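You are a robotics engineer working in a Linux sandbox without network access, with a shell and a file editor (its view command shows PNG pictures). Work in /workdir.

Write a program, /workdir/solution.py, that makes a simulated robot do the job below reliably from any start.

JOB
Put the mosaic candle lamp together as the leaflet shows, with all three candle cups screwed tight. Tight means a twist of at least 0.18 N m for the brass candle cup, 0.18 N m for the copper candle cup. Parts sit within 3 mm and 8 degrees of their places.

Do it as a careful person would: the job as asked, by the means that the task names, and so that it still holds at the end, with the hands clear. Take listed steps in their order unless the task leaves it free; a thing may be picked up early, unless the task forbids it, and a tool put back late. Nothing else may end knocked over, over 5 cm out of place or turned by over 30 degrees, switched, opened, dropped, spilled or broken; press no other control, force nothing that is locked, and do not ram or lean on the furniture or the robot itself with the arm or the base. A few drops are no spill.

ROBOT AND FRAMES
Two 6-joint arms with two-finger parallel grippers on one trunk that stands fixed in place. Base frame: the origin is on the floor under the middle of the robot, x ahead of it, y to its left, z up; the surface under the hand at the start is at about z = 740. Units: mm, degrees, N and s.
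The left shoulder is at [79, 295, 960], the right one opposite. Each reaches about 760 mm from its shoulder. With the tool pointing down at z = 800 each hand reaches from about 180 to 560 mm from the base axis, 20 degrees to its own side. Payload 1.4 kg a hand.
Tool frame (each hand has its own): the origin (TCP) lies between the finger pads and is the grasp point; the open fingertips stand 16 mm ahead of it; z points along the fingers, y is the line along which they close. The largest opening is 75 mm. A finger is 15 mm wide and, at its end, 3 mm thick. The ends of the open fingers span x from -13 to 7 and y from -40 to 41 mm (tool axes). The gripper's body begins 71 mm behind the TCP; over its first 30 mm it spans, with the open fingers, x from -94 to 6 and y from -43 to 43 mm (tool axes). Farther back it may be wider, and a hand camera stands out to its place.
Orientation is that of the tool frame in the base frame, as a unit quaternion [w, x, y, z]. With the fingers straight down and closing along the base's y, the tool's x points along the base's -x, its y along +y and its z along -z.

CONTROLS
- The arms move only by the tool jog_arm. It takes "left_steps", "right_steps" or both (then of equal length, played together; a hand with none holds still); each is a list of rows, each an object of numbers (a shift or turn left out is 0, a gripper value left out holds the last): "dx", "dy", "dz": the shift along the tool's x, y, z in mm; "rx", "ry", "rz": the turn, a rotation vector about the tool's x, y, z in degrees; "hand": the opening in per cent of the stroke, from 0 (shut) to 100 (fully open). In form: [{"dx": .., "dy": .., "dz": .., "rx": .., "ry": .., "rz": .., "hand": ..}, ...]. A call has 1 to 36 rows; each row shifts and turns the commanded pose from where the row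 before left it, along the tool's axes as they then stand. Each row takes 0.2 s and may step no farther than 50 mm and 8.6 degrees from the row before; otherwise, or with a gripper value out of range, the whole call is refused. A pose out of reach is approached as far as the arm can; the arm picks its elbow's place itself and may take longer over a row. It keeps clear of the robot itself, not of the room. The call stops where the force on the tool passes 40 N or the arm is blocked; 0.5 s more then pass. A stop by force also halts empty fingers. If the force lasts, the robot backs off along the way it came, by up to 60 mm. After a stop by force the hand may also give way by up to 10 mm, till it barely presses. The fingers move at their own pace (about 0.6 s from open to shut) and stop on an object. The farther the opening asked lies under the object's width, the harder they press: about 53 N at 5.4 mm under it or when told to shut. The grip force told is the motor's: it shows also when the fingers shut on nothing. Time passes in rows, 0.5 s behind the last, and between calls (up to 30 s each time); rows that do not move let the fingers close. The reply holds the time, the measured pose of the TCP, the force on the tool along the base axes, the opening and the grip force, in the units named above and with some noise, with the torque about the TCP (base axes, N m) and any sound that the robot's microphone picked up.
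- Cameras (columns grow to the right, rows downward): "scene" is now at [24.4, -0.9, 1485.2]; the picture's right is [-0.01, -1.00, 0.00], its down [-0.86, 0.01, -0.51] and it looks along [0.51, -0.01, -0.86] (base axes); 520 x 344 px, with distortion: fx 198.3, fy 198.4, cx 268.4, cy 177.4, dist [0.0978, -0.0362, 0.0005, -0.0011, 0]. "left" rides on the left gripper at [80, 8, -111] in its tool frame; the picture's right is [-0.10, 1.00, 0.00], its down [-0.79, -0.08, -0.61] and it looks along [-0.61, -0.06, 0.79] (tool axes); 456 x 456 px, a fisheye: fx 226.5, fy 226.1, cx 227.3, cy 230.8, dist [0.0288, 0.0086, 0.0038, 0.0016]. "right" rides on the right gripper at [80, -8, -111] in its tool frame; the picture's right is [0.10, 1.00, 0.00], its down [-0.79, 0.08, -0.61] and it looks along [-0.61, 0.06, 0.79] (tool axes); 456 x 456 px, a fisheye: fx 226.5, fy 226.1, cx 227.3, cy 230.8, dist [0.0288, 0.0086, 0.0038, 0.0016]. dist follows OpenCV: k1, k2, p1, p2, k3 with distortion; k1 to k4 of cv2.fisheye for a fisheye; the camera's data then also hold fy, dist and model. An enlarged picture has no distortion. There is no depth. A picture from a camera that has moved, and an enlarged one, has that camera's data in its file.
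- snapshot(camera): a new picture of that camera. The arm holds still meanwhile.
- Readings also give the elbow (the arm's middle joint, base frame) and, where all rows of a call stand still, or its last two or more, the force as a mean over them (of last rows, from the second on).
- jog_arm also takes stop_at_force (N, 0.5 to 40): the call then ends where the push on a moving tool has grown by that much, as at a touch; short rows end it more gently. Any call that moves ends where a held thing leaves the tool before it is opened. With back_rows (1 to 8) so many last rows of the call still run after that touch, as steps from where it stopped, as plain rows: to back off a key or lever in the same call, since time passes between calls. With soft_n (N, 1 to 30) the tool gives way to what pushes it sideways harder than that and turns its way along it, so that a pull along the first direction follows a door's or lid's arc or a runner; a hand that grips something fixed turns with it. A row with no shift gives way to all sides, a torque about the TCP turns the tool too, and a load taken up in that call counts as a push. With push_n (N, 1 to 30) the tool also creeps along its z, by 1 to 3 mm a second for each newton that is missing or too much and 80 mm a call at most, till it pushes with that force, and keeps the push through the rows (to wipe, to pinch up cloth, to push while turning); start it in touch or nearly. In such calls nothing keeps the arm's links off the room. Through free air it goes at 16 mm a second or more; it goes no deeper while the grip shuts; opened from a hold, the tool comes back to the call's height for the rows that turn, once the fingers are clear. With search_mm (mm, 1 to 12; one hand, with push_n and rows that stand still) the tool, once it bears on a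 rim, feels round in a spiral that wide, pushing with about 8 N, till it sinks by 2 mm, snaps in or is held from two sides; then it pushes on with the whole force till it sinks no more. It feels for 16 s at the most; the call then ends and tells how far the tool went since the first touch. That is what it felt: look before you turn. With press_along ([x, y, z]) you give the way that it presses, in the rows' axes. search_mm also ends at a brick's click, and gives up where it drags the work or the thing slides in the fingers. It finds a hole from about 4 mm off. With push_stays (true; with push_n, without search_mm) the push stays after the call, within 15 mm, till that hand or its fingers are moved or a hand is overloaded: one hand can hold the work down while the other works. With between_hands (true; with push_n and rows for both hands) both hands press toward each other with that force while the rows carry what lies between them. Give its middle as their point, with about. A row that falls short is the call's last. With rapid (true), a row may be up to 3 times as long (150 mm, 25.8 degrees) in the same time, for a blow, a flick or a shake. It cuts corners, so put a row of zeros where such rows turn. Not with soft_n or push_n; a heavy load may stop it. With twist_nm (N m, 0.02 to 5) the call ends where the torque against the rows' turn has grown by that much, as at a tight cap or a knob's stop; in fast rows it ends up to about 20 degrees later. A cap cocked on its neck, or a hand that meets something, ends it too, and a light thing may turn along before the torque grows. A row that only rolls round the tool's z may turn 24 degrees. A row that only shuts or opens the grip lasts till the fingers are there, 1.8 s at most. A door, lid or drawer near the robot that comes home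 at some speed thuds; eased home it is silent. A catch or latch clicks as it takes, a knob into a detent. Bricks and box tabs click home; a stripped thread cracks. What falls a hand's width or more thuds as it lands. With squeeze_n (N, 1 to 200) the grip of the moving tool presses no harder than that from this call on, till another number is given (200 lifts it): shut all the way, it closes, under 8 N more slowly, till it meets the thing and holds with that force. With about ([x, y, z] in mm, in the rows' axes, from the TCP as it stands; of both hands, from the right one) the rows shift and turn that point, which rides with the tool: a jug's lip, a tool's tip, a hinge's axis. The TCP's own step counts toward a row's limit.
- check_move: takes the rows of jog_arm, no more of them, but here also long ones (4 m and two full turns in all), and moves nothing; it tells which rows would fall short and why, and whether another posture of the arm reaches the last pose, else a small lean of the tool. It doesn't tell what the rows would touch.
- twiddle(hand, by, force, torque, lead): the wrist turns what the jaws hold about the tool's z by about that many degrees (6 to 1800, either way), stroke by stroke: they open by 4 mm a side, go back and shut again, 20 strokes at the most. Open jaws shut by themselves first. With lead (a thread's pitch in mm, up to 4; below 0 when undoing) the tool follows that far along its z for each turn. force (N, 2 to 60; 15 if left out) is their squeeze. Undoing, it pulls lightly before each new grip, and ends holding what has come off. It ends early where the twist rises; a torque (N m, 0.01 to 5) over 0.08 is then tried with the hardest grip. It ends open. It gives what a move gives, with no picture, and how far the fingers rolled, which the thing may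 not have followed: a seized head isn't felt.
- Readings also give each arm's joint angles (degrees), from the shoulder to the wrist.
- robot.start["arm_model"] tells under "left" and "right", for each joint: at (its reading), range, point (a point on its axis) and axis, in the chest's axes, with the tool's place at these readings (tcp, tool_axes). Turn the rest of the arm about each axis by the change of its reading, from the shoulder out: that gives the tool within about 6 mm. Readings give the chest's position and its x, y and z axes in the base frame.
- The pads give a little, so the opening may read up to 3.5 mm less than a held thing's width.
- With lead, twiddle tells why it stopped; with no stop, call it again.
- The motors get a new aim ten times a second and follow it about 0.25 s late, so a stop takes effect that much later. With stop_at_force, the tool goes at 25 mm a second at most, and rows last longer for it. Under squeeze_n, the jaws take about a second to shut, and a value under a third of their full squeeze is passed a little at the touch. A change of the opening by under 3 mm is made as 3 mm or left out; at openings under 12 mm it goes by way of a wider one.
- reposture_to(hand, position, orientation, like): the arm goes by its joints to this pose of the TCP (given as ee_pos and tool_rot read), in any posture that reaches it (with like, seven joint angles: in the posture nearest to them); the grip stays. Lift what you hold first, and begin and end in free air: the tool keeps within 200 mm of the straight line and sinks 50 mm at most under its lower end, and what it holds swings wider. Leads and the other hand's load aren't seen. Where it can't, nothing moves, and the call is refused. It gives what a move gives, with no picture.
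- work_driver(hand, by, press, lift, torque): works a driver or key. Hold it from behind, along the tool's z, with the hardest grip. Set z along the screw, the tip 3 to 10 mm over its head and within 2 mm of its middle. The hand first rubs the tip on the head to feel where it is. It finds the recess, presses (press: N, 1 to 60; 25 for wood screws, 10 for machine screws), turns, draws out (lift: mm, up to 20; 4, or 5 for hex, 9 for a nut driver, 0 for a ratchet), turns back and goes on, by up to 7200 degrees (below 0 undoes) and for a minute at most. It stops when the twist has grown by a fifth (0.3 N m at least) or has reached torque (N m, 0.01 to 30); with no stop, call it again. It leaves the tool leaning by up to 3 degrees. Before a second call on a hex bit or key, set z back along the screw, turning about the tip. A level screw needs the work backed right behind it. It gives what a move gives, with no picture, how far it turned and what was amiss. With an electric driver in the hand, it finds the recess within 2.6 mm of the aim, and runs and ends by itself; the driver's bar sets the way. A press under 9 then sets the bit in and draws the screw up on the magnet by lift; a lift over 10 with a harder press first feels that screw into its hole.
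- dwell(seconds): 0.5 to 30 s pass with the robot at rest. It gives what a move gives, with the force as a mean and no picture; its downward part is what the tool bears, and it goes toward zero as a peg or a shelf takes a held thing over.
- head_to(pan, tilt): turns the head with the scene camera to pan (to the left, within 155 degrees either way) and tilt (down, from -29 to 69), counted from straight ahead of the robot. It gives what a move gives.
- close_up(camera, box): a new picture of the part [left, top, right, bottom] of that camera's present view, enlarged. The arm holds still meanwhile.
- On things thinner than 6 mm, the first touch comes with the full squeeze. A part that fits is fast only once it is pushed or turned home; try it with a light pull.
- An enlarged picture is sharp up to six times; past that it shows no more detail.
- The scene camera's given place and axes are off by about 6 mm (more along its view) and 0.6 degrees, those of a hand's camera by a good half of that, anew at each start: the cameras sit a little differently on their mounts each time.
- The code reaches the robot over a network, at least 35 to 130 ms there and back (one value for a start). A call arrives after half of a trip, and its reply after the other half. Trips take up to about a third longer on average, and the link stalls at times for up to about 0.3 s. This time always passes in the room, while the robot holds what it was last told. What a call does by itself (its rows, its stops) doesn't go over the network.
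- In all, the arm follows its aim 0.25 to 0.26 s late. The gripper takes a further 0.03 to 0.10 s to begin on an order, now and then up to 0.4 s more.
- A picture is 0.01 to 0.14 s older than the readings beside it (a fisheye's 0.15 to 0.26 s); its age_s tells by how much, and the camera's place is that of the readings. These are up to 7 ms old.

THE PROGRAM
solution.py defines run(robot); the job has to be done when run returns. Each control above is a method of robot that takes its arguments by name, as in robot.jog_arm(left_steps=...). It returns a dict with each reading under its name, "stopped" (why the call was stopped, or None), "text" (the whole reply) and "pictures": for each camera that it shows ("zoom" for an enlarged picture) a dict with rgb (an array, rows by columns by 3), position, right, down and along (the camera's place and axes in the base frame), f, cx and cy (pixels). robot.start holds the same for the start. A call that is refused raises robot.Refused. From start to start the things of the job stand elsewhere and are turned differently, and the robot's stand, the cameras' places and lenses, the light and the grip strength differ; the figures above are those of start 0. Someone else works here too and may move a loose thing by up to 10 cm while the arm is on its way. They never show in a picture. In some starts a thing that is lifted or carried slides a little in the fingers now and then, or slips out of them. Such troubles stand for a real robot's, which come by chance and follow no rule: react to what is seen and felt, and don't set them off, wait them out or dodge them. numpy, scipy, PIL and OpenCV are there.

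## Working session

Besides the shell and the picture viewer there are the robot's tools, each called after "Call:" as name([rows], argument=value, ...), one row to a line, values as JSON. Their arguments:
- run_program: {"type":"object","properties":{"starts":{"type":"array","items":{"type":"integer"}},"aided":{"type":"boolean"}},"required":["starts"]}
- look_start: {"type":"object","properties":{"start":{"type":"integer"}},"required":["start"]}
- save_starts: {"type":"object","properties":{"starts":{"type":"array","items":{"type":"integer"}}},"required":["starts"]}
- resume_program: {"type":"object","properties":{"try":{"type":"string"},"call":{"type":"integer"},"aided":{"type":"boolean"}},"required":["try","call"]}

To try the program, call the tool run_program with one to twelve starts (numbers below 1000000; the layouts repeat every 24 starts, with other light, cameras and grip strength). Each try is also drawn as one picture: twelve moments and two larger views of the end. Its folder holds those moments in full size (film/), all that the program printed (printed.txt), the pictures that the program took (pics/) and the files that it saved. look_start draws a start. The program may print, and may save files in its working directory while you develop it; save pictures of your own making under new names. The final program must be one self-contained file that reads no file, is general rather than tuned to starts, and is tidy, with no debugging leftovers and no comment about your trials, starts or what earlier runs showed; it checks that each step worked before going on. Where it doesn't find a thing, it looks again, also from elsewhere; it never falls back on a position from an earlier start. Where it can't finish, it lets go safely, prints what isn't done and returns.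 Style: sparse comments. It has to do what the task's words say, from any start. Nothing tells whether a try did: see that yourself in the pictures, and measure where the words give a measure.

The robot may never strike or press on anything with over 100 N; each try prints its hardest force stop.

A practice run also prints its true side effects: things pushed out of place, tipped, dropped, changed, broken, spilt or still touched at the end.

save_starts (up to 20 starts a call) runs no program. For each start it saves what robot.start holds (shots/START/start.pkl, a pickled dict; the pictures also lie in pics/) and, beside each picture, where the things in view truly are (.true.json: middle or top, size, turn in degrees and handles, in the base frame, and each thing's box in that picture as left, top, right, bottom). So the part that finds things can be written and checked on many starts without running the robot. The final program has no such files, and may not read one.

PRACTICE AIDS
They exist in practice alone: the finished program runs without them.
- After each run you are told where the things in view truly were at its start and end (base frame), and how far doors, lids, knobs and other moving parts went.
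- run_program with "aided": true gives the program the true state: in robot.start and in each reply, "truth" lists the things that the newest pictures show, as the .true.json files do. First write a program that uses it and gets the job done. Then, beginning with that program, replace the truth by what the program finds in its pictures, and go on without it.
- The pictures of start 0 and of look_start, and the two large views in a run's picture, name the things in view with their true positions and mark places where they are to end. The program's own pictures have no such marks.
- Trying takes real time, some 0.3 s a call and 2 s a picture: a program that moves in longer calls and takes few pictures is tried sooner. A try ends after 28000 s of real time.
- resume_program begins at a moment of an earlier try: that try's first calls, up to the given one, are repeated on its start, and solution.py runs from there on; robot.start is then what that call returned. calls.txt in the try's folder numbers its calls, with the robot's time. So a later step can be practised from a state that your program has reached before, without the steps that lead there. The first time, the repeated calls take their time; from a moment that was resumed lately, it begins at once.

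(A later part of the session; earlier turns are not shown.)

```bash
cd /workdir; cat src/85_hands.py src/90_job.py
```

```text
# ---------------------------------------------------------------- picking up, setting down and sliding

SQUEEZE = {"shade": 25, "candle": 15}
STUCK = 9  # N of pull: more than any one part weighs


def righted(tool, thing, goal):
    """The tool pose, near the planned one, that brings the held part to the goal."""
    T, axis = tool @ thing.seat, goal[:3, 2]
    if abs(axis[2]) < .9:
        axis = apply(spin(2, heading(T[:3, 2]) - heading(axis)), axis)
    turn = nudge(np.r_[np.zeros(3), swing(T[:3, 2], axis)], np.zeros(3))
    if thing.kind == "bar":
        turn = spin(2, wrap(heading(goal[:3, 0]) - heading((turn @ T)[:3, 0]), np.pi)) @ turn
    middle = [0, 0, HEIGHT[thing.kind] / 2]
    return pose(apply(goal, middle) - apply(turn @ T, middle)) @ turn @ tool


class Hands(Bench):
    def hover(self, arm, T, opening):
        """Goes to a pose from which the hand will work straight down, and notes the way back."""
        self.travel(arm, T, None if arm.load else opening)
        arm.way_out = T[2, 3], opening

    def go(self, arm, T):
        if arm.line(T, rest=2):
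            raise Trouble(f"the {arm.name} hand met something")
        arm.settle(T, 3, 2)

    def draw_up(self, arm, height):
        """Lifts the hand. A load that sticks to the lamp is lowered again and let go."""
        aim, count = arm.aim, int(height / 12) + 1 if arm.load and arm.load.raised else 1
        for _ in range(count):
            arm.shift(arm.tool, up(height / count) @ arm.tool, pace=14, rest=2)
            if arm.load and arm.load.raised and arm.push < -STUCK:
                arm.play(between(arm.aim, aim, np.linspace(0, 1, 9)), rest=2)
                self.lose(arm.load)
                self.let_go(arm)
                raise Trouble("a part sticks to the lamp")

    def rise(self, arm):
        height = arm.way_out[0] - arm.tool[2, 3]
        if height > 8:
            self.draw_up(arm, height)
        arm.way_out = 0, arm.way_out[1]

    def let_go(self, arm):
        arm.fingers(arm.way_out[1], rest=3)
        arm.load = None
        self.rise(arm)

    def roomy(self, thing, move, tool):
        rows = self.rows([thing], self.things)
        return effort(move.arm, tool[None], move.grip.opening, rows, [0, 25])[0] < NEVER

    def take(self, thing, move):
        """Closes the hand on a part."""
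        arm, grip, lift = move.arm, move.grip, lifts_for(thing.kind)[-1]
        thing.grips_tried[arm.name, grip.key] += 1
        self.use(arm)
        self.hover(arm, up(lift) @ thing.T @ move.hold, grip.opening)
        if thing.lying and not self.facing_right(arm, thing):
            raise Trouble(f"the {thing} lies the other way round")
        seen = self.sight(arm, thing)
        self.glance(arm, thing.middle)
        if not self.roomy(thing, move, thing.T @ move.hold):
            raise Trouble(f"there is less room round the {thing} than it seemed")
        above = thing.corners()[:, 2].max() + 24 - (seen @ move.hold)[2, 3]
        for height in [above] * int(above < lift - 15) + [10]:
            self.go(arm, up(height) @ seen @ move.hold)
            seen = self.sight(arm, thing)
        arm.settle(up(8) @ seen @ move.hold, 2)
        if arm.lower(seen @ move.hold, 4) > 5:
            raise Trouble(f"the hand does not get down to the {thing}")
        arm.slack = inv(arm.read) @ arm.aim
        arm.fingers(0, squeeze_n=SQUEEZE.get(thing.kind, 200), rest=4)
        if not grip.width - 7 < arm.gap < grip.width + (9 if thing.lying else 3):
            thing.loosen(4)
            raise Trouble(f"the hand missed the {thing}")
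        arm.width = arm.gap
        return seen

    def pick(self, thing, move):
        arm, seen = move.arm, self.take(thing, move)
        seat = inv(arm.tool) @ seen
        thing.carrier, thing.seat = arm, pose(-apply(seat, [0, 0, HEIGHT[thing.kind] / 2]) * EY) @ seat
        arm.load, arm.picked_at, arm.fumbles = thing, arm.tool, 0
        self.rise(arm)
        self.check_load(arm)

    def check_load(self, arm):
        thing = arm.load
        if not self.in_hand(arm):
            raise Trouble(f"the {thing} has slipped")

    def placing(self, thing, move, goal):
        place = righted(move.place, thing, goal)
        if not self.roomy(thing, move, up(2) @ place):
            raise Trouble(f"the {thing} sits badly in the hand")
        return place

    def set_down(self, thing, move):
        arm, goal = move.arm, move.goal
        self.hover(arm, up(100) @ self.placing(thing, move, goal), move.grip.opening)
        self.glance(arm, goal[:3, 3])
        self.check_load(arm)
        self.go(arm, up(18) @ self.placing(thing, move, goal))
        self.check_load(arm)
        place = self.placing(thing, move, goal)
        arm.settle(up(14) @ place, 1.5)
        if arm.lower(up(-6) @ place) > 12:
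            raise Trouble(f"something is in the way of the {thing}")
        seat = resting(thing.kind, min(PITCHES[thing.kind], key=lambda pitch: abs(pitch - lean(goal))))
        thing.put(pose(thing.middle) @ spin(2, heading(thing.T[:3, 0 if goal[2, 2] > .9 else 2])), seat)
        self.let_go(arm)
        self.sight(arm, thing)

    def back_off(self, arm):
        """Draws a hand up out of a step that has gone wrong, and sees whether it has lost its load."""
        if arm.load is None and arm.way_out[0]:
            self.let_go(arm)
        self.rise(arm)
        if arm.load:
            arm.fingers(0, rest=5)
        if arm.load and arm.gap < 4:
            self.lose(arm.load)
            arm.load = None

    def unload(self, arm):
        """Sets the load down at a free place or, failing that, by feel where it came from."""
        thing, arm.fumbles = arm.load, arm.fumbles + 1
        move = arm.fumbles < 3 and self.in_hand(arm) and self.carry(thing)
        if move:
            return self.set_down(thing, move)
        self.hover(arm, up(110) @ arm.picked_at, min(arm.gap + 14, STROKE))
        self.go(arm, up(50) @ arm.picked_at)
        arm.lower(up(-4) @ arm.picked_at)
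        self.lose(thing)
        self.let_go(arm)

    def slide(self, thing, move):
        """Drags a part over the table, and gives the jaws' gap. The hand bears most of the foot's weight, or it would tip."""
        self.take(thing, move)
        arm, at = move.arm, move.arm.tool
        seat, level, share = inv(at) @ thing.T, at[2, 3], 13 if thing is self.foot else 0
        path = [T for a, b in zip([at, *move.place], move.place) for T in between(a, b, [.5, 1])]
        try:
            for T in [at] * 5 + path + path[-1:] * 4:
                rise = arm.tool[2, 3] - level
                ease = np.clip((arm.push + share) / 2, -3, np.clip(6 - rise, 0, 4)) if share else -np.clip(rise - 1, 0, 2) * (arm.push < 3)
                start = between(up(level - at[2, 3]) @ at, up(-rise) @ arm.tool, .3)
                if arm.shift(start, up(level + ease - T[2, 3]) @ T, pace=7, rest=0) or arm.miss(T) > 60 or arm.gap < arm.width - 5:
                    raise Trouble(f"the {thing} does not slide")
                at = T
        finally:
            flat = pose(((arm.tool - at) @ seat)[:3, 3] * [1, 1, 0]) @ at
            for T in between(arm.aim, arm.reading_at(flat) @ arm.slack, np.linspace(.1, 1, 10)):
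                if arm.play([T]) or arm.push > 0:
                    break
            T, gap = arm.tool @ seat, arm.gap
            if thing is self.foot:
                T = T @ spin(2, wrap(heading(arm.tool[:3, 1]) - heading(T[:3, 0]), np.pi / 2))
            thing.put(T, doubt=4)
            self.let_go(arm)
        self.sight(arm, thing)
        return gap


# ---------------------------------------------------------------- the job

TIGHT = .38  # N m over the wrist's own friction: twice what is asked, as the reading is rough
THREAD = 3.2  # how far over its seat a cup rests before it is turned


class Job(Hands):
    def __init__(self, rig):
        super().__init__(rig)
        self.bar = next(thing for thing in self.missing if thing.kind == "bar")
        self.stacks, self.done, self.slack_cup = {side: [] for side in (1, 0, -1)}, 0, None

    def fetch(self, thing, target=None, entry=None, keep_out=(), depth=0):
        """Gets a part into the right hand for the target, or else out of the way."""
        for _ in range(10):
            move = self.carry(thing, target, entry, keep_out)
            if move is None:
                blockers, space = self.crowding(thing)
                if blockers and depth < 3:
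                    for other in blockers:
                        self.fetch(other, keep_out=[*keep_out, space], depth=depth + 1)
                elif thing.kind in ("bar", "pan"):
                    self.haul(thing)
                else:
                    break
            else:
                self.pick(thing, move)
                if move.final:
                    return move
                self.set_down(thing, move)
                if target is None:
                    return None
        raise Trouble(f"no way to move the {thing}")

    def haul(self, thing):
        """Clears a way for the foot, the bar or a pan, and slides it."""
        for _ in range(8):
            move, blockers, space = {"foot": self.drag_foot, "bar": self.drag_bar, "pan": self.drag_pan}[thing.kind](thing)
            if move is None:
                break
            if thing is self.foot:
                self.site = move.goal
                blockers += [other for other in self.trapped() if other not in blockers]
            if not blockers:
                return self.slide(thing, move)
            for other in blockers:
                self.fetch(other, keep_out=[space])
        raise Trouble(f"no way to slide the {thing}")

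    def site_foot(self):
        """Brings the foot to where both arms reach the whole lamp."""
        if self.foot in self.missing:
            self.stale = True
            raise Trouble("the foot is not to be seen")
        self.site = self.foot.T
        self.square_rod()
        for _ in range(3):
            on_flats = self.haul(self.foot) < 8.7
            self.square_rod(4 if on_flats else np.inf)
            if awkwardness(self.foot.T) < awkwardness(self.site) + 3:
                break
        self.site, self.foot.fitted = self.foot.T, True

    def anchor(self, side):
        return self.bar if side else self.foot

    def seat_for(self, side, z):
        """A place on the lamp, in its anchor's frame."""
        if side:
            return pose([np.sign(self.bar.T[1, 0]) * side * ARM_REACH, 0, z - self.bar.seat[2, 3]])
        return inv(self.foot.T) @ across(self.foot.T) @ up(z)

    def look_at_lamp(self, arm, side, top, tries=2):
        anchor = self.anchor(side)
        T = anchor.T @ self.seat_for(side, 0)
        low = [-34, -34, min(top - 30, 114 if side else 159)] if side or len(self.stacks[0]) > 3 else [-66, -66, 0]
        frame = np.vstack([apply(T, box_corners(low, np.abs(low))[::2]), apply(T, box_corners([-15, -15, top], [15, 15, top]))])
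        return self.look(arm, anchor, self.stacks[side], frame, apply(T, [0, 0, top]), tries)

    def inspect(self, arm, thing, side, z):
        """A part's pose as it is seen on the lamp, and that pose counted from its seat."""
        anchor, (low, high) = self.anchor(side), EXTENT[thing.kind]
        home, below = anchor.T @ self.seat_for(side, z), [each for each in (anchor, *self.stacks[side]) if each is not thing]
        view = arm.close_up(apply(home, box_corners(np.minimum(low, -30) * [1, 1, .3] - 8, np.maximum(high, 30) + 8)))
        plays, doubt, rod = [HERE], (1.5, 1.5, 1, .003, .003, .002), anchor.T[:3, 3]
        if side:
            # The bar has play on the rod: it swings and see-saws.
            hinge, doubt = unit(np.cross(EZ, home[:3, 3] - rod)), (2, 2, 3, .02, .02, .02)
            plays = [nudge(np.r_[0, 0, 0, rad(dip * hinge + turn * EZ)], rod) for dip in (0, 2.5, 5) for turn in (0, -3, 3)]
        bases = [Fit([view], [(shape, play @ T) for each in below for shape, T in each.bodies], home[:3, 3], doubt, 7,
                     self.others(thing, *below), solids(thing.kind, play @ home)) for play in plays]
        best = np.argmax([base.match for base in bases])
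        home = bases[best].M @ plays[best] @ home
        fit = max((Fit([view], solids(thing.kind, T), home[:3, 3], (2, 2, 3, .04, .04, .05), 4, self.others(thing))
                   for T in (thing.T, *up(np.array([0, 5, 10, 16])) @ home)), key=lambda fit: fit.match)
        seen = fit.M @ fit.bodies[0][1]
        return (seen, inv(home) @ seen) if min(bases[best].match, fit.match) > .5 and fit.count > 35 else (None, None)

    def confirm(self, thing, side, z, arm=None):
        """Looks, from other places too if need be, whether a part sits where it belongs."""
        anchor, perch = self.anchor(side), None
        thing.carrier, thing.seat = anchor, self.seat_for(side, z)
        for yaws in [()] * bool(arm) + [(-15, 0, 15), (45, 60, 75), (-45, -60, -75)]:
            if yaws:
                arm = self.viewpoint(self.nearest_arms(thing), thing, yaws, [0, 15, 30], [90, 120, 150, 180])
            if arm:
                self.look_at_lamp(arm, side, z + HEIGHT[thing.kind])
                seen, off = self.inspect(arm, thing, side, z)
                if seen is not None:
                    if norm(off[:2, 3]) < 3.5 and off[2, 3] < 3.5 + THREAD * (thing.kind == "cup") and lean(off) < 7:
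                        return self.enrol(thing, side, z, seen)
                    perch = seen
        if perch is None:
            self.lose(thing)
        else:
            base = pose([*perch[:2, 3], TABLE]) @ spin(2, heading(perch[:3, 0]))
            thing.put(base, inv(base) @ perch)
            thing.bound_for = side, z
        raise Trouble(f"the {thing} is not in its place")

    def enrol(self, thing, side, z, seen):
        thing.fitted, thing.bound_for = True, None
        if thing is self.bar:
            thing.put(seen, up(z), 1.5)
        else:
            self.stacks[side].append(thing)
        if thing.kind == "cup":
            self.slack_cup = thing
        else:
            self.done += 1

    def aside(self, arm, tool, points):
        """The pose nearest to the given one from which the load does not hide the points."""
        view, rows = arm.blind_view(), self.rows()
        shifts = np.array([(x, y, 0) for x in range(-72, 73, 8) for y in range(-72, 73, 8)])
        for T in pose(shifts[np.argsort(norm(shifts, axis=1))]) @ tool:
            X = apply(arm.tool @ inv(T), points)
            if (view.shows(X).all() and not any(hides(shape, apply(inv(P), X), apply(inv(P), view.eye)).any() for shape, P in arm.load.bodies)
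                    and effort(arm, T[None], arm.gap, rows, [0])[0] < NEVER
                    and clearance(carried(SKIN[arm.load.kind], T[None] @ arm.load.seat), rows)[0] > 4):
                return T
        return tool

    def seek(self, arm):
        """Feels round for the hole, and follows it down."""
        down = -arm.read[2, :3]
        arm.play([], rest=3, push_n=3, search_mm=4, press_along=[float(d) for d in down])

    def present(self, thing, move, side, z, top):
        """Brings the held part over its place."""
        arm, anchor, seat, entry = move.arm, self.anchor(side), self.seat_for(side, z), top - z
        mouth = apply(anchor.T @ seat @ up(entry), box_corners([-9, -9, -6], [9, 9, 0]))
        self.hover(arm, self.aside(arm, up(entry + 22) @ self.placing(thing, move, anchor.T @ seat), mouth), move.grip.opening)
        self.check_load(arm)
        anchor.loosen(1.5)
        if self.look_at_lamp(arm, side, top) is None:
            self.stale = True
            raise Trouble("the lamp is not where it was")
        self.go(arm, up(entry + 20) @ self.placing(thing, move, anchor.T @ seat))

    def line_up(self, thing, move, side, z, top):
        """Centres the held part just over the rod or stud; gives the tool's pose at which it would be home."""
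        arm, anchor, seat = move.arm, self.anchor(side), self.seat_for(side, z)
        place = righted(move.place, thing, anchor.T @ seat)
        for _ in range(3):
            arm.settle(up(top - z + 12) @ place, 1.5)
            seen = self.look_at_lamp(arm, side, top, 1)
            self.check_load(arm)
            home = (anchor.T if seen is None else seen) @ seat
            place = righted(move.place, thing, home)
            if norm((thing.T - home)[:2, 3]) < 1.5:
                break
        return place

    def thread_on(self, arm, place, entry):
        """Lowers a part over the rod or stud, or into its cup; tells whether it got home."""
        left = arm.lower(up(entry - 6) @ place, 2) + entry - 6
        for attempt in range(4):
            if left < entry - 3:
                left = arm.lower(up(-5) @ place, 4, .3) - 5
            elif attempt:
                break
            if arm.load is self.bar and 5 < left < 16:
                place, left = self.key_bar(arm, place, left)
            if left < 3 + .6 * attempt:
                return True
            self.seek(arm)
            left = (arm.tool - place)[2, 3]
        return False

    def key_bar(self, arm, place, rest):
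        """Turns the bar to and fro on the rod's shoulder till its square hole takes."""
        for angle in rad([6, -6, 12, -12, 18, -18, 24, -24, 0]):
            turned = nudge(np.r_[np.zeros(5), angle], self.foot.middle) @ place
            arm.settle(up(rest + 2) @ turned, 1.5, 3)
            left = arm.lower(up(-5) @ turned, 3, .3) - 5
            if left < rest - 3:
                self.rig.belief.x[self.foot.slot[2]] += angle
                break
        return turned, left

    def set_on_stud(self, arm, place, side, z):
        """Lowers a cup onto its thread. The bar tips under a push, so only a look tells whether it has entered."""
        arm.lower(up(1) @ place, 2)
        for attempt in range(2):
            if attempt:
                self.seek(arm)
            seen, off = self.inspect(arm, arm.load, side, z)
            if seen is not None and off[2, 3] < THREAD + 2.5 and norm(off[:2, 3]) < 2.5:
                return True
        return False

    def step(self, kind, colour, side, z, top):
        for thing in self.missing:
            if thing.bound_for == (side, z):
                thing.bound_for = None
                self.missing.remove(thing)
                self.things.append(thing)
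                return self.confirm(thing, side, z)
        for thing in self.trapped() if kind == "bar" else ():
            self.fetch(thing)
        choice = [thing for thing in self.loose() if (thing.kind, thing.colour) == (kind, colour)]
        if not choice:
            self.stale = True
            raise Trouble(f"no {colour} {kind} is to be seen")
        thing = max(choice, key=lambda thing: (thing.raised, side * thing.T[1, 3]))
        move = self.fetch(thing, self.anchor(side).T @ self.seat_for(side, z), top - z + 22)
        arm, thing.bound_for = move.arm, (side, z)
        self.present(thing, move, side, z, top)
        for _ in range(4):
            place = self.line_up(thing, move, side, z, top)
            if self.set_on_stud(arm, place, side, z) if kind == "cup" else self.thread_on(arm, place, top - z):
                break
            self.draw_up(arm, max(0, top - z + 12 - (arm.tool - place)[2, 3]))
        else:
            raise Trouble(f"the {thing} does not go on")
        thing.carrier, thing.seat, thing.bound_for = self.anchor(side), self.seat_for(side, z), None
        self.let_go(arm)
        self.confirm(thing, side, z, arm)

    def widest_stroke(self, cup):
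        """The arm that can turn the cup farthest in one go, and the headings from and to which."""
        yaws, rows, best = np.arange(-176, 177, 4.0), self.rows([cup], self.lamp()), (0, None, 0, 0)
        poses = cup.T @ up(28) @ spin(2, -heading(cup.T[:3, 0])) @ aimed(rad(yaws), 0)
        for arm in self.nearest_arms(cup):
            q, room = arm.solve(poses)
            free = (effort(arm, poses, 42, rows, [0, 35]) < NEVER) & (room > 3) & (np.abs(q[:, 5]) < Q_HIGH[5] - rad(8))
            for usable, run in itertools.groupby(zip(free, yaws), lambda each: each[0]):
                run = [yaw for _, yaw in run]
                if usable and run[-1] - run[0] > best[0] + 20:
                    best = run[-1] - run[0], arm, run[-1], run[0]
        if best[1] is None:
            raise Trouble(f"no room to turn the {cup}")
        return best[1:]

    def tighten(self, arm, T):
        """Twists with the hardest grip; tells whether the cup bore that, and how far the hand has turned."""
        arm.roll(T, 8, rest=3)
        idle, turned = arm.reading("ft_torque")[2], 8
        arm.fingers(0, squeeze_n=200, rest=4)
        while True:
            arm.roll(T @ spin(2, rad(turned)), 5, rest=3)
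            torque, turned = arm.reading("ft_torque")[2] - idle, turned + 5
            if torque > TIGHT or torque < (turned - 13) * .008 or turned > 50:
                return torque > TIGHT, turned

    def square_bar(self, arm, T):
        """Tightening swings the bar within its play; this swings it back by the cup at T, with a degree to spare for the centre cup."""
        rod = self.foot.T
        angle = np.clip(wrap(heading(rod[:3, 0]) - heading((T - rod)[:3, 3]), np.pi / 2) + rad(1), 0, rad(7))
        turn = nudge(np.r_[np.zeros(5), angle], rod[:3, 3])
        arm.fingers(0, squeeze_n=12, rest=4)
        arm.settle(turn @ T)
        self.bar.put(turn @ self.bar.T, self.bar.seat, 1.5)

    def screw(self, cup, side, z):
        """Runs a cup down with a light grip, which slips when it is home, and then tightens it."""
        arm, first, last = self.widest_stroke(cup)
        self.use(arm)
        self.hover(arm, pose(cup.T[:3, 3] + 63 * EZ) @ aimed(rad(first), 0), 42)
        tight, total = False, 0
        while total < 2600:
            self.anchor(side).loosen(2)
            self.look_at_lamp(arm, side, z + HEIGHT["cup"])
            seen, off = self.inspect(arm, cup, side, z)
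            if seen is None:
                raise Trouble(f"the {cup} is not to be seen on its stud")
            T, turned = pose([*seen[:2, 3], TABLE + z + 28]) @ aimed(rad(first), 0), 0
            arm.settle(T, 2, 3)
            if tight:
                if off[2, 3] > 2:
                    raise Trouble(f"the {cup} binds before it is home")
                if side < 0:
                    self.square_bar(arm, T)
                self.slack_cup, self.done = None, self.done + 1
                return self.let_go(arm)
            if off[2, 3] < .8 or total > 1000:
                tight, turned = self.tighten(arm, T)
            if not tight:
                arm.fingers(0, squeeze_n=12, rest=4)
                if arm.gap < 20 or arm.roll(T @ spin(2, rad(turned)), first - last - turned, 1.5):
                    raise Trouble(f"the {cup} does not turn")
                total, turned = total + first - last, first - last
            arm.fingers(42, rest=2)
            arm.roll(T @ spin(2, rad(turned)), -turned, -1.5 * (not tight), rest=2)
        raise Trouble(f"the {cup} does not get tight")

    def advance(self):
        for arm in self.rig.arms:
            self.back_off(arm)
        loaded = [arm for arm in self.rig.arms if arm.load]
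        if self.stale:
            self.survey()
        elif loaded:
            self.unload(loaded[0])
        elif self.uncalibrated:
            self.calibrate(self.uncalibrated[0])
            del self.uncalibrated[0]
            self.stale = self.stale or bool(self.missing and not self.uncalibrated)
        elif not self.foot.fitted:
            self.site_foot()
        elif self.slack_cup:
            self.screw(self.slack_cup, *STEPS[self.done][2:4])
        else:
            self.step(*STEPS[self.done])

    def assemble(self):
        """Works through the leaflet; whatever goes wrong is tidied up, looked at anew and tried again."""
        setbacks = collections.Counter()
        while self.done < len(STEPS):
            try:
                self.advance()
            except MISHAPS:
                stage = self.done, self.foot.fitted
                setbacks[stage] += 1
                if setbacks[stage] > 15:
                    raise

    def withdraw(self):
        for arm in self.rig.arms * 3:
            with contextlib.suppress(*MISHAPS):
                self.back_off(arm)
                if arm.load:
                    self.unload(arm)
                self.park(arm)


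def run(robot):
    job = Job(Rig(robot))
    try:
        job.assemble()
        print("The lamp is put together and its three cups are tight.")
    except MISHAPS as trouble:
        print(f"Stopped: {trouble}. Not done:", ", ".join(f"{colour} {kind}" for kind, colour, *_ in STEPS[job.done:]))
    job.withdraw()
```

```bash
cd /workdir; cat src/62_scan.py src/65_space.py
```

```text
# ---------------------------------------------------------------- finding things on the table

CHART_TOP, CHART_SIZE = np.array([950.0, 900]), np.array([920, 1800])


def disc(r):
    return cv2.getStructuringElement(cv2.MORPH_ELLIPSE, (2 * r + 1,) * 2)


def morph(mask, how, kernel):
    return cv2.morphologyEx(mask.astype(np.uint8), how, kernel) > 0


def contours(mask):
    return cv2.findContours(mask.astype(np.uint8), cv2.RETR_EXTERNAL, cv2.CHAIN_APPROX_NONE)[0]


def on_table(rows, columns):
    return np.stack(np.broadcast_arrays(CHART_TOP[0] - rows, CHART_TOP[1] - columns, TABLE), -1)


def front_width(X):
    return np.mean([np.ptp(X[X[:, 0] < X[:, 0].min() + depth, 1]) for depth in (3, 6)])


class Chart(View):
    """Views from one place, redrawn as if the camera looked straight down, at a pixel a millimetre."""

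    def __init__(self, views):
        first, eye = views[0], views[0].eye
        coarse = on_table(*np.indices(CHART_SIZE // 4) * 4 + 1.5)
        steep = norm(coarse[..., :2] - eye[:2], axis=-1) < 1.5 * (eye[2] - TABLE)
        rgb, self.valid = np.zeros((*CHART_SIZE, 3), np.uint8), np.zeros(CHART_SIZE, bool)
        for view in views:
            seen = steep.copy()
            seen[steep] = view.shows(coarse[steep], 3)
            seen = cv2.resize(seen.astype(np.float32), None, fx=4, fy=4) > .8
            rgb[seen] = sample(view.rgb, cv2.resize(view.project(coarse), None, fx=4, fy=4))[seen]
            self.valid |= seen
        cy, cx = CHART_TOP - eye[:2]
        super().__init__(dict(rgb=rgb, position=eye, right=-EY, down=-EX, along=-EZ, f=eye[2] - TABLE, cx=cx, cy=cy), screens=first.screens)
        mount = inv(first.T) @ self.T
        self.slot, self.model = first.slot, lambda x: first.model(x) @ mount
        self.read_colours()

    def read_colours(self):
        """Tint is redness, greenness and brightness against the bare table near by."""
        logs = np.log(cv2.GaussianBlur(self.rgb.astype(np.float32), (0, 0), .8) + 6)
        tint = logs @ np.array([[1, 0, -1], [-.5, 1, -.5], [.33, .33, .33]], np.float32).T
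        inner = np.s_[150:720:3, 370:1430:3]
        if self.valid[inner].any():
            tint -= np.median(tint[inner][self.valid[inner]], axis=0)
        bare = (self.valid & (np.abs(tint) < [.2, .08, .6]).all(-1))[::4, ::4, None].astype(np.float32)
        ground = cv2.GaussianBlur(np.dstack([tint[::4, ::4] * bare, bare]), (0, 0), 10)
        self.tint = tint - cv2.resize(ground[..., :3] / (ground[..., 3:] + .01), None, fx=4, fy=4)
        a, b, light = self.tint.transpose(2, 0, 1)
        dark = 1 - light.clip(max=0)
        solid = (a / .2 / dark) ** 2 + (b / .09 / dark) ** 2 + (light.clip(0) / .35) ** 2 > 1
        solid = morph(morph(solid & self.valid, cv2.MORPH_CLOSE, disc(2)), cv2.MORPH_OPEN, disc(2))
        _, labels, stats, _ = cv2.connectedComponentsWithStats((~solid).astype(np.uint8))
        self.solid = solid | (stats[:, cv2.CC_STAT_AREA] < 1500)[labels]

    def draw(self, bodies, mask=None, corner=(0, 0)):
        """Adds what the bodies cover to the mask."""
        mask = np.zeros(CHART_SIZE, np.uint8) if mask is None else mask
        for shape, T in bodies:
            for piece in shape.pieces:
                X = apply(T, piece)
                X[:, 2] = X[:, 2].clip(max=self.eye[2] - 15)
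                cv2.fillConvexPoly(mask, cv2.convexHull(np.round((self.project(X) - corner) * 8).astype(np.int32)), 1, shift=3)
        return mask

    def table_top(self):
        _, labels, stats, _ = cv2.connectedComponentsWithStats(morph(self.valid & ~self.solid, cv2.MORPH_OPEN, disc(20)).astype(np.uint8))
        bare = labels == 1 + stats[1:, cv2.CC_STAT_AREA].argmax()
        top = cv2.fillConvexPoly(np.zeros(CHART_SIZE, np.uint8), cv2.convexHull(cv2.findNonZero(bare.astype(np.uint8))), 1)
        return morph(top, cv2.MORPH_ERODE, disc(6))

    def leaflet(self, top):
        """The pose of the leaflet, if it is seen: the middle of its front edge, with x pointing behind it."""
        paper = self.solid & top & (np.abs(self.tint[..., :2] - [.3, .02]) < [.3, .09]).all(-1) & (self.tint[..., 2] > 0)
        paper = cv2.fillPoly(np.zeros(CHART_SIZE, np.uint8), contours(morph(paper, cv2.MORPH_CLOSE, disc(8))), 1)
        outlines = contours(morph(paper, cv2.MORPH_OPEN, disc(16)))
        if not outlines:
            return []
        X = on_table(*max(outlines, key=cv2.contourArea)[:, 0, ::-1].T)
        turn = max(spin(2, rad(np.arange(-60, 60.1, .5))), key=lambda turn: front_width(apply(inv(turn), X)))
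        X = apply(inv(turn), X)
        y = X[X[:, 0] < X[:, 0].min() + 100, 1]
        return [turn @ pose([X[:, 0].min(), y.min() + 210 if y.mean() > 0 else y.max() - 210, TABLE])]


# Redness and greenness of the paints.
TINTS = {"brass": (1.1, .21), "copper": (1.1, -.05), "white": (.33, .02), "painted": (-.22, .15), "blue": (.1, -.02), "red": (.85, -.14)}
# Angles at which a part can rest, the usual one first.
PITCHES = {"foot": (0,), "bar": (0,), "bell": (0, 114, 180), "ball": (0, 90, 180), "column": (0, 90), "pan": (0, 180),
           "cup": (88, 0, 180), "candle": (0, 90), "shade": (0, 90, 180)}


@functools.cache
def resting(kind, pitch):
    T = spin(1, rad(pitch)) @ up(-HEIGHT[kind] / 2)
    return up(-min(apply(T @ offset, piece)[:, 2].min() for shape, offset in SHAPES[kind] for piece in shape.pieces)) @ T


def placements(chart, evidence, blob, kind, colour):
    """Ways in which a part could account for a blob, with their scores."""
    rows, columns = blob
    spot, out = on_table(rows.mean(), columns.mean()), []
    for rank, pitch in enumerate(PITCHES[kind]):
        seat = resting(kind, pitch)
        scale = 1 - (apply(seat, [0, 0, min(HEIGHT[kind] / 2, 12 if kind == "foot" else 99)])[2]) / chart.f
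        start = pose([*(chart.eye + (spot - chart.eye) * scale)[:2], TABLE])
        for yaw in range(0, 180, 5 if kind == "bar" else 15 if pitch % 180 else 180):
            T = start @ spin(2, rad(yaw)) @ seat
            bodies = solids(kind, T)[:1 if kind == "foot" else None]
            U = chart.project(np.vstack([apply(P, box_corners(shape.low, shape.high)) for shape, P in bodies]).clip(max=chart.eye + [1e4, 1e4, -15]))
            corner, size = U.min(0).astype(int) - 8, np.ptp(U, axis=0).astype(int) + 16
            if size.max() > 400:
                break
            shape = chart.draw(bodies, np.zeros(size[::-1], np.uint8), corner)
            if not len(rows) / (30 if len(rows) > 6000 else 8) < shape.sum() < 2.2 * len(rows):
                break
            ring = cv2.dilate(shape, disc(7)) - cv2.dilate(shape, disc(3))
            rx, ry = np.ptp(columns) // 2, np.ptp(rows) // 2
            window = np.ix_(np.arange(corner[1] - ry, corner[1] + size[1] + ry).clip(0, CHART_SIZE[0] - 1),
                            np.arange(corner[0] - rx, corner[0] + size[0] + rx).clip(0, CHART_SIZE[1] - 1))
            e, solid = evidence[window], (evidence[window] > 0).astype(np.float32)
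            total = lambda image, mask: cv2.matchTemplate(image, mask.astype(np.float32), cv2.TM_CCORR)
            a, b = (total(chart.tint[..., k][window] * solid, shape) / (total(solid, shape) + 1) - TINTS[colour][k] for k in (0, 1))
            score = total(e, shape) / shape.sum() - total(solid, ring) / ring.sum() - (np.hypot(a / .3, b / .08) - 1).clip(0) / 2
            i, j = np.unravel_index(score.argmax(), score.shape)
            if score[i, j] < -.1 and kind != "bar":
                break
            out.append((score[i, j] - .2 * (rank > 0), pose([(ry - i) * scale, (rx - j) * scale, 0]) @ T @ inv(seat), seat))
    return sorted(out, key=lambda each: -each[0])


def find(chart, region, wanted, known):
    """Looks for the wanted parts (kind, colour) in the region; known bodies are passed over."""
    wanted, known, found, rated = list(wanted), list(known), [], {}
    while wanted:
        open_ = region & chart.valid & ~morph(chart.draw(known), cv2.MORPH_DILATE, disc(3))
        evidence = np.where(chart.solid, 1, -1).astype(np.float32) * open_
        _, labels, stats, _ = cv2.connectedComponentsWithStats(morph(evidence > 0, cv2.MORPH_OPEN, disc(3)).astype(np.uint8))
        guesses = []
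        for k in np.flatnonzero((stats[:, cv2.CC_STAT_AREA] > 200) & (stats[:, cv2.CC_STAT_AREA] < 60000)):
            key = tuple(stats[k])
            if key not in rated:
                blob = np.nonzero(labels == k)
                rated[key] = [guess for part in set(wanted) for guess in confirmed(chart, placements(chart, evidence, blob, *part), part, known)]
            guesses += [guess for guess in rated[key] if guess[1] in wanted]
        score, part, base, seat = max(guesses, key=lambda guess: guess[0], default=(0,) * 4)
        if score < .9:
            break
        wanted.remove(part)
        found.append((part, base, seat, score))
        known += solids(part[0], base @ seat)
    return found


def confirmed(chart, guesses, part, known):
    """Scores the best placements by their edges too."""
    for score, base, seat in guesses[:2]:
        if score > .3:
            for turn in (0, np.pi) if abs(seat[2, 2]) < .9 else (0,):
                T = base @ spin(2, turn)
                fit = Fit([chart], solids(part[0], T @ seat), T[:3, 3], (2, 2, .01, 1e-4, 1e-4, .1), fixed=known)
                yield score + fit.match, part, fit.M @ T, seat


PARTS = [("foot", "brass"), ("bell", "brass"), ("ball", "painted"), ("bar", "brass"), ("column", "brass"), *[("pan", "brass")] * 3,
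         *[("cup", "brass")] * 2, ("cup", "copper"), *[("candle", "white")] * 3, *[("shade", "blue")] * 2, ("shade", "red")]


# ---------------------------------------------------------------- free space

# Upright blocks with rounded corners: x, half length, half width, corner radius, bottom, top.
BLOCKS = {
    "foot": [(0, 0, 0, 72, 0, 12), (0, 0, 0, 66, 12, 17), (0, 0, 0, 50, 17, 25), (0, 0, 0, 22, 25, 32), (0, 4, 4, 0, 32, 114), (0, 0, 0, 4, 114, 173)],
    "bell": [(0, 0, 0, 21.8, 0, 15), (0, 0, 0, 16, 15, 26)],
    "ball": [(0, 0, 0, 25, 0, 38), (0, 0, 0, 19, 38, 44)],
    "bar": [(0, 95, 7.5, 0, 0, 12), (0, 15, 16, 0, 0, 12), *[(x, 0, 0, r, 0, top) for x in (-95, 95) for r, top in ((16, 12), (4, 25))]],
    "column": [(0, 0, 0, 14, 0, 45)],
    "pan": [(0, 0, 0, 30, 0, 12)],
    "cup": [(0, 0, 0, 14, 0, 34)],
    "candle": [(0, 0, 0, 9.2, 0, 45)],
    "shade": [(0, 0, 0, 30, 0, 62), (0, 0, 0, 26, 62, 80)],
    "leaflet": [(97 + z * .29, 97 - z * .29, 210, 0, z, z + 33) for z in range(0, 260, 33)],
}
# The robot's platform, shoulders and mast: x, y, heading, half length, half width, corner radius, bottom, top.
ROBOT_BODY = np.array([(30, 0, 0, 130, 432, 10, 830, 872), (60, 300, 0, 0, 0, 80, 840, 1030), (60, -300, 0, 0, 0, 80, 840, 1030),
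                       (-60, 0, 0, 0, 0, 70, 840, 1500)], float)


def parking(side):
    return pose([230, 480 * side, 1050]) @ aimed(rad(45 * side), rad(20))


def parked(side):
    return 170, 420 * side, 0, 0, 0, 130, 1020, 1400


def blocks(kind, T, pad=0):
    if T[2, 2] > .9:
        rows = [(*apply(T, [x, 0, 0])[:2], heading(T[:3, 0]), a, b, r, T[2, 3] + z0, T[2, 3] + z1) for x, a, b, r, z0, z1 in BLOCKS[kind]]
    else:
        low, high = EXTENT[kind]
        middle, half = apply(T, (low + high) / 2), (high - low) / 2
        turn = heading(T[:3, 2 if abs(T[2, 2]) < .7 and kind != "bar" else 0])
        a, b, c = np.abs(spin(2, -turn)[:3, :3] @ T[:3, :3]) @ half
        rows = [(*middle[:2], turn, a, b, 0, middle[2] - c, middle[2] + c)]
    return np.array(rows, float) + [0, 0, 0, 0, 0, pad, -pad, pad]


def skin(kind):
    """Points on a part's outside, as spheres (x, y, z, radius)."""
    out = []
    for x, a, b, r, z0, z1 in BLOCKS[kind]:
        if r:
            turn = np.linspace(0, 2 * np.pi, int(r * .45) + 4, endpoint=False)
            ring = np.c_[x + r * np.cos(turn), r * np.sin(turn)]
        else:
            ring = [(x + u, v) for u in np.linspace(-a, a, int(a / 7) + 2) for v in (-b, b)]
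        out += [(*p, z, 0) for p in ring for z in np.linspace(z0, z1, int((z1 - z0) / 25) + 2)]
    return np.array(out, float)


def finger_spheres():
    out = []
    for z in (14.5, 9, 2, -6, -16, -28, -42, -54, -64):
        back = np.interp(-z, [-16, 0, 42, 60], [-6, -14, -50, -94])
        r = np.interp(-z, [-16, 8, 70], [3, 7, 27]) / 2
        for x in np.linspace(7 - min(r, 6), back + min(r, 6), int((7 - back) / (9 - z / 6)) + 2):
            out += [(x, y, z, min(r, 6)) for y in {min(r, 6), 2 * r - min(r, 6)}]
    return np.array(out)


SKIN = {kind: skin(kind) for kind in BLOCKS}
FINGER_SPHERES = finger_spheres()
PALM_SPHERES = np.array(
    [(x, y, -78, 8) for x in np.linspace(-88, 0, 7) for y in np.linspace(-38, 38, 6)]
    + [(x, y, -64, 6) for x in np.linspace(-88, -30, 7) for y in np.linspace(-36, 36, 9)]
    + [(x, y, -92, 12) for x in (-84, -44, -4) for y in (-33, 0, 33)]
    + [(-44, 0, -118, 34), (-44, 0, -180, 72), (86, -6, -120, 14.5), (86, 6, -120, 14.5)]
    + [(x, 0, -128, 8) for x in range(-5, 80, 12)], float)


def hand_spheres(opening):
    finger = FINGER_SPHERES + [0, opening / 2, 0, 0]
    return np.vstack([finger, finger * [1, -1, 1, 1], PALM_SPHERES])


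def carried(spheres, T):
    X = apply(T, spheres[:, :3])
    return np.concatenate([X, np.broadcast_to(spheres[:, 3:], X.shape[:-1] + (1,))], -1)


def forearm(side, q):
    elbow, wrist = (F[:, None, :3, 3] for F in frames(side, q)[2:4])
    X = elbow + (wrist - elbow) * np.linspace(0, 1, 5)[:, None]
    return np.concatenate([X, X[..., :1] * 0 + 55], -1)


def gaps(S, rows, far=40):
    """Least distance from each set of spheres to each block, up to far."""
    out, shape = np.full((len(S), len(rows)), float(far)), S.shape[:2]
    x, y, z, size = np.ascontiguousarray(S.reshape(-1, 4).T, np.float32)
    low, owner = z - size, np.repeat(np.arange(shape[0]), shape[1])
    for k, (cx, cy, turn, a, b, r, z0, z1) in enumerate(rows):
        i = np.flatnonzero(low < z1 + far)
        i = i[np.maximum(np.abs(x[i] - cx), np.abs(y[i] - cy)) - size[i] < a + b + r + far]
        if len(i):
            dx, dy, c, s = x[i] - cx, y[i] - cy, np.cos(turn), np.sin(turn)
            u, v = np.abs(dx * c + dy * s) - a, np.abs(dy * c - dx * s) - b
            flat = np.hypot(u.clip(0), v.clip(0)) + np.maximum(u, v).clip(max=0) - r
            high = np.maximum(z0 - z[i], z[i] - z1)
            np.minimum.at(out[:, k], owner[i], np.hypot(flat.clip(0), high.clip(0)) + np.maximum(flat, high).clip(max=0) - size[i])
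    return out


def clearance(S, rows, far=40):
    return gaps(S, rows, far).min(1, initial=far)


def over_table(S):
    return (S[..., 2] - S[..., 3]).min(-1) - TABLE
```

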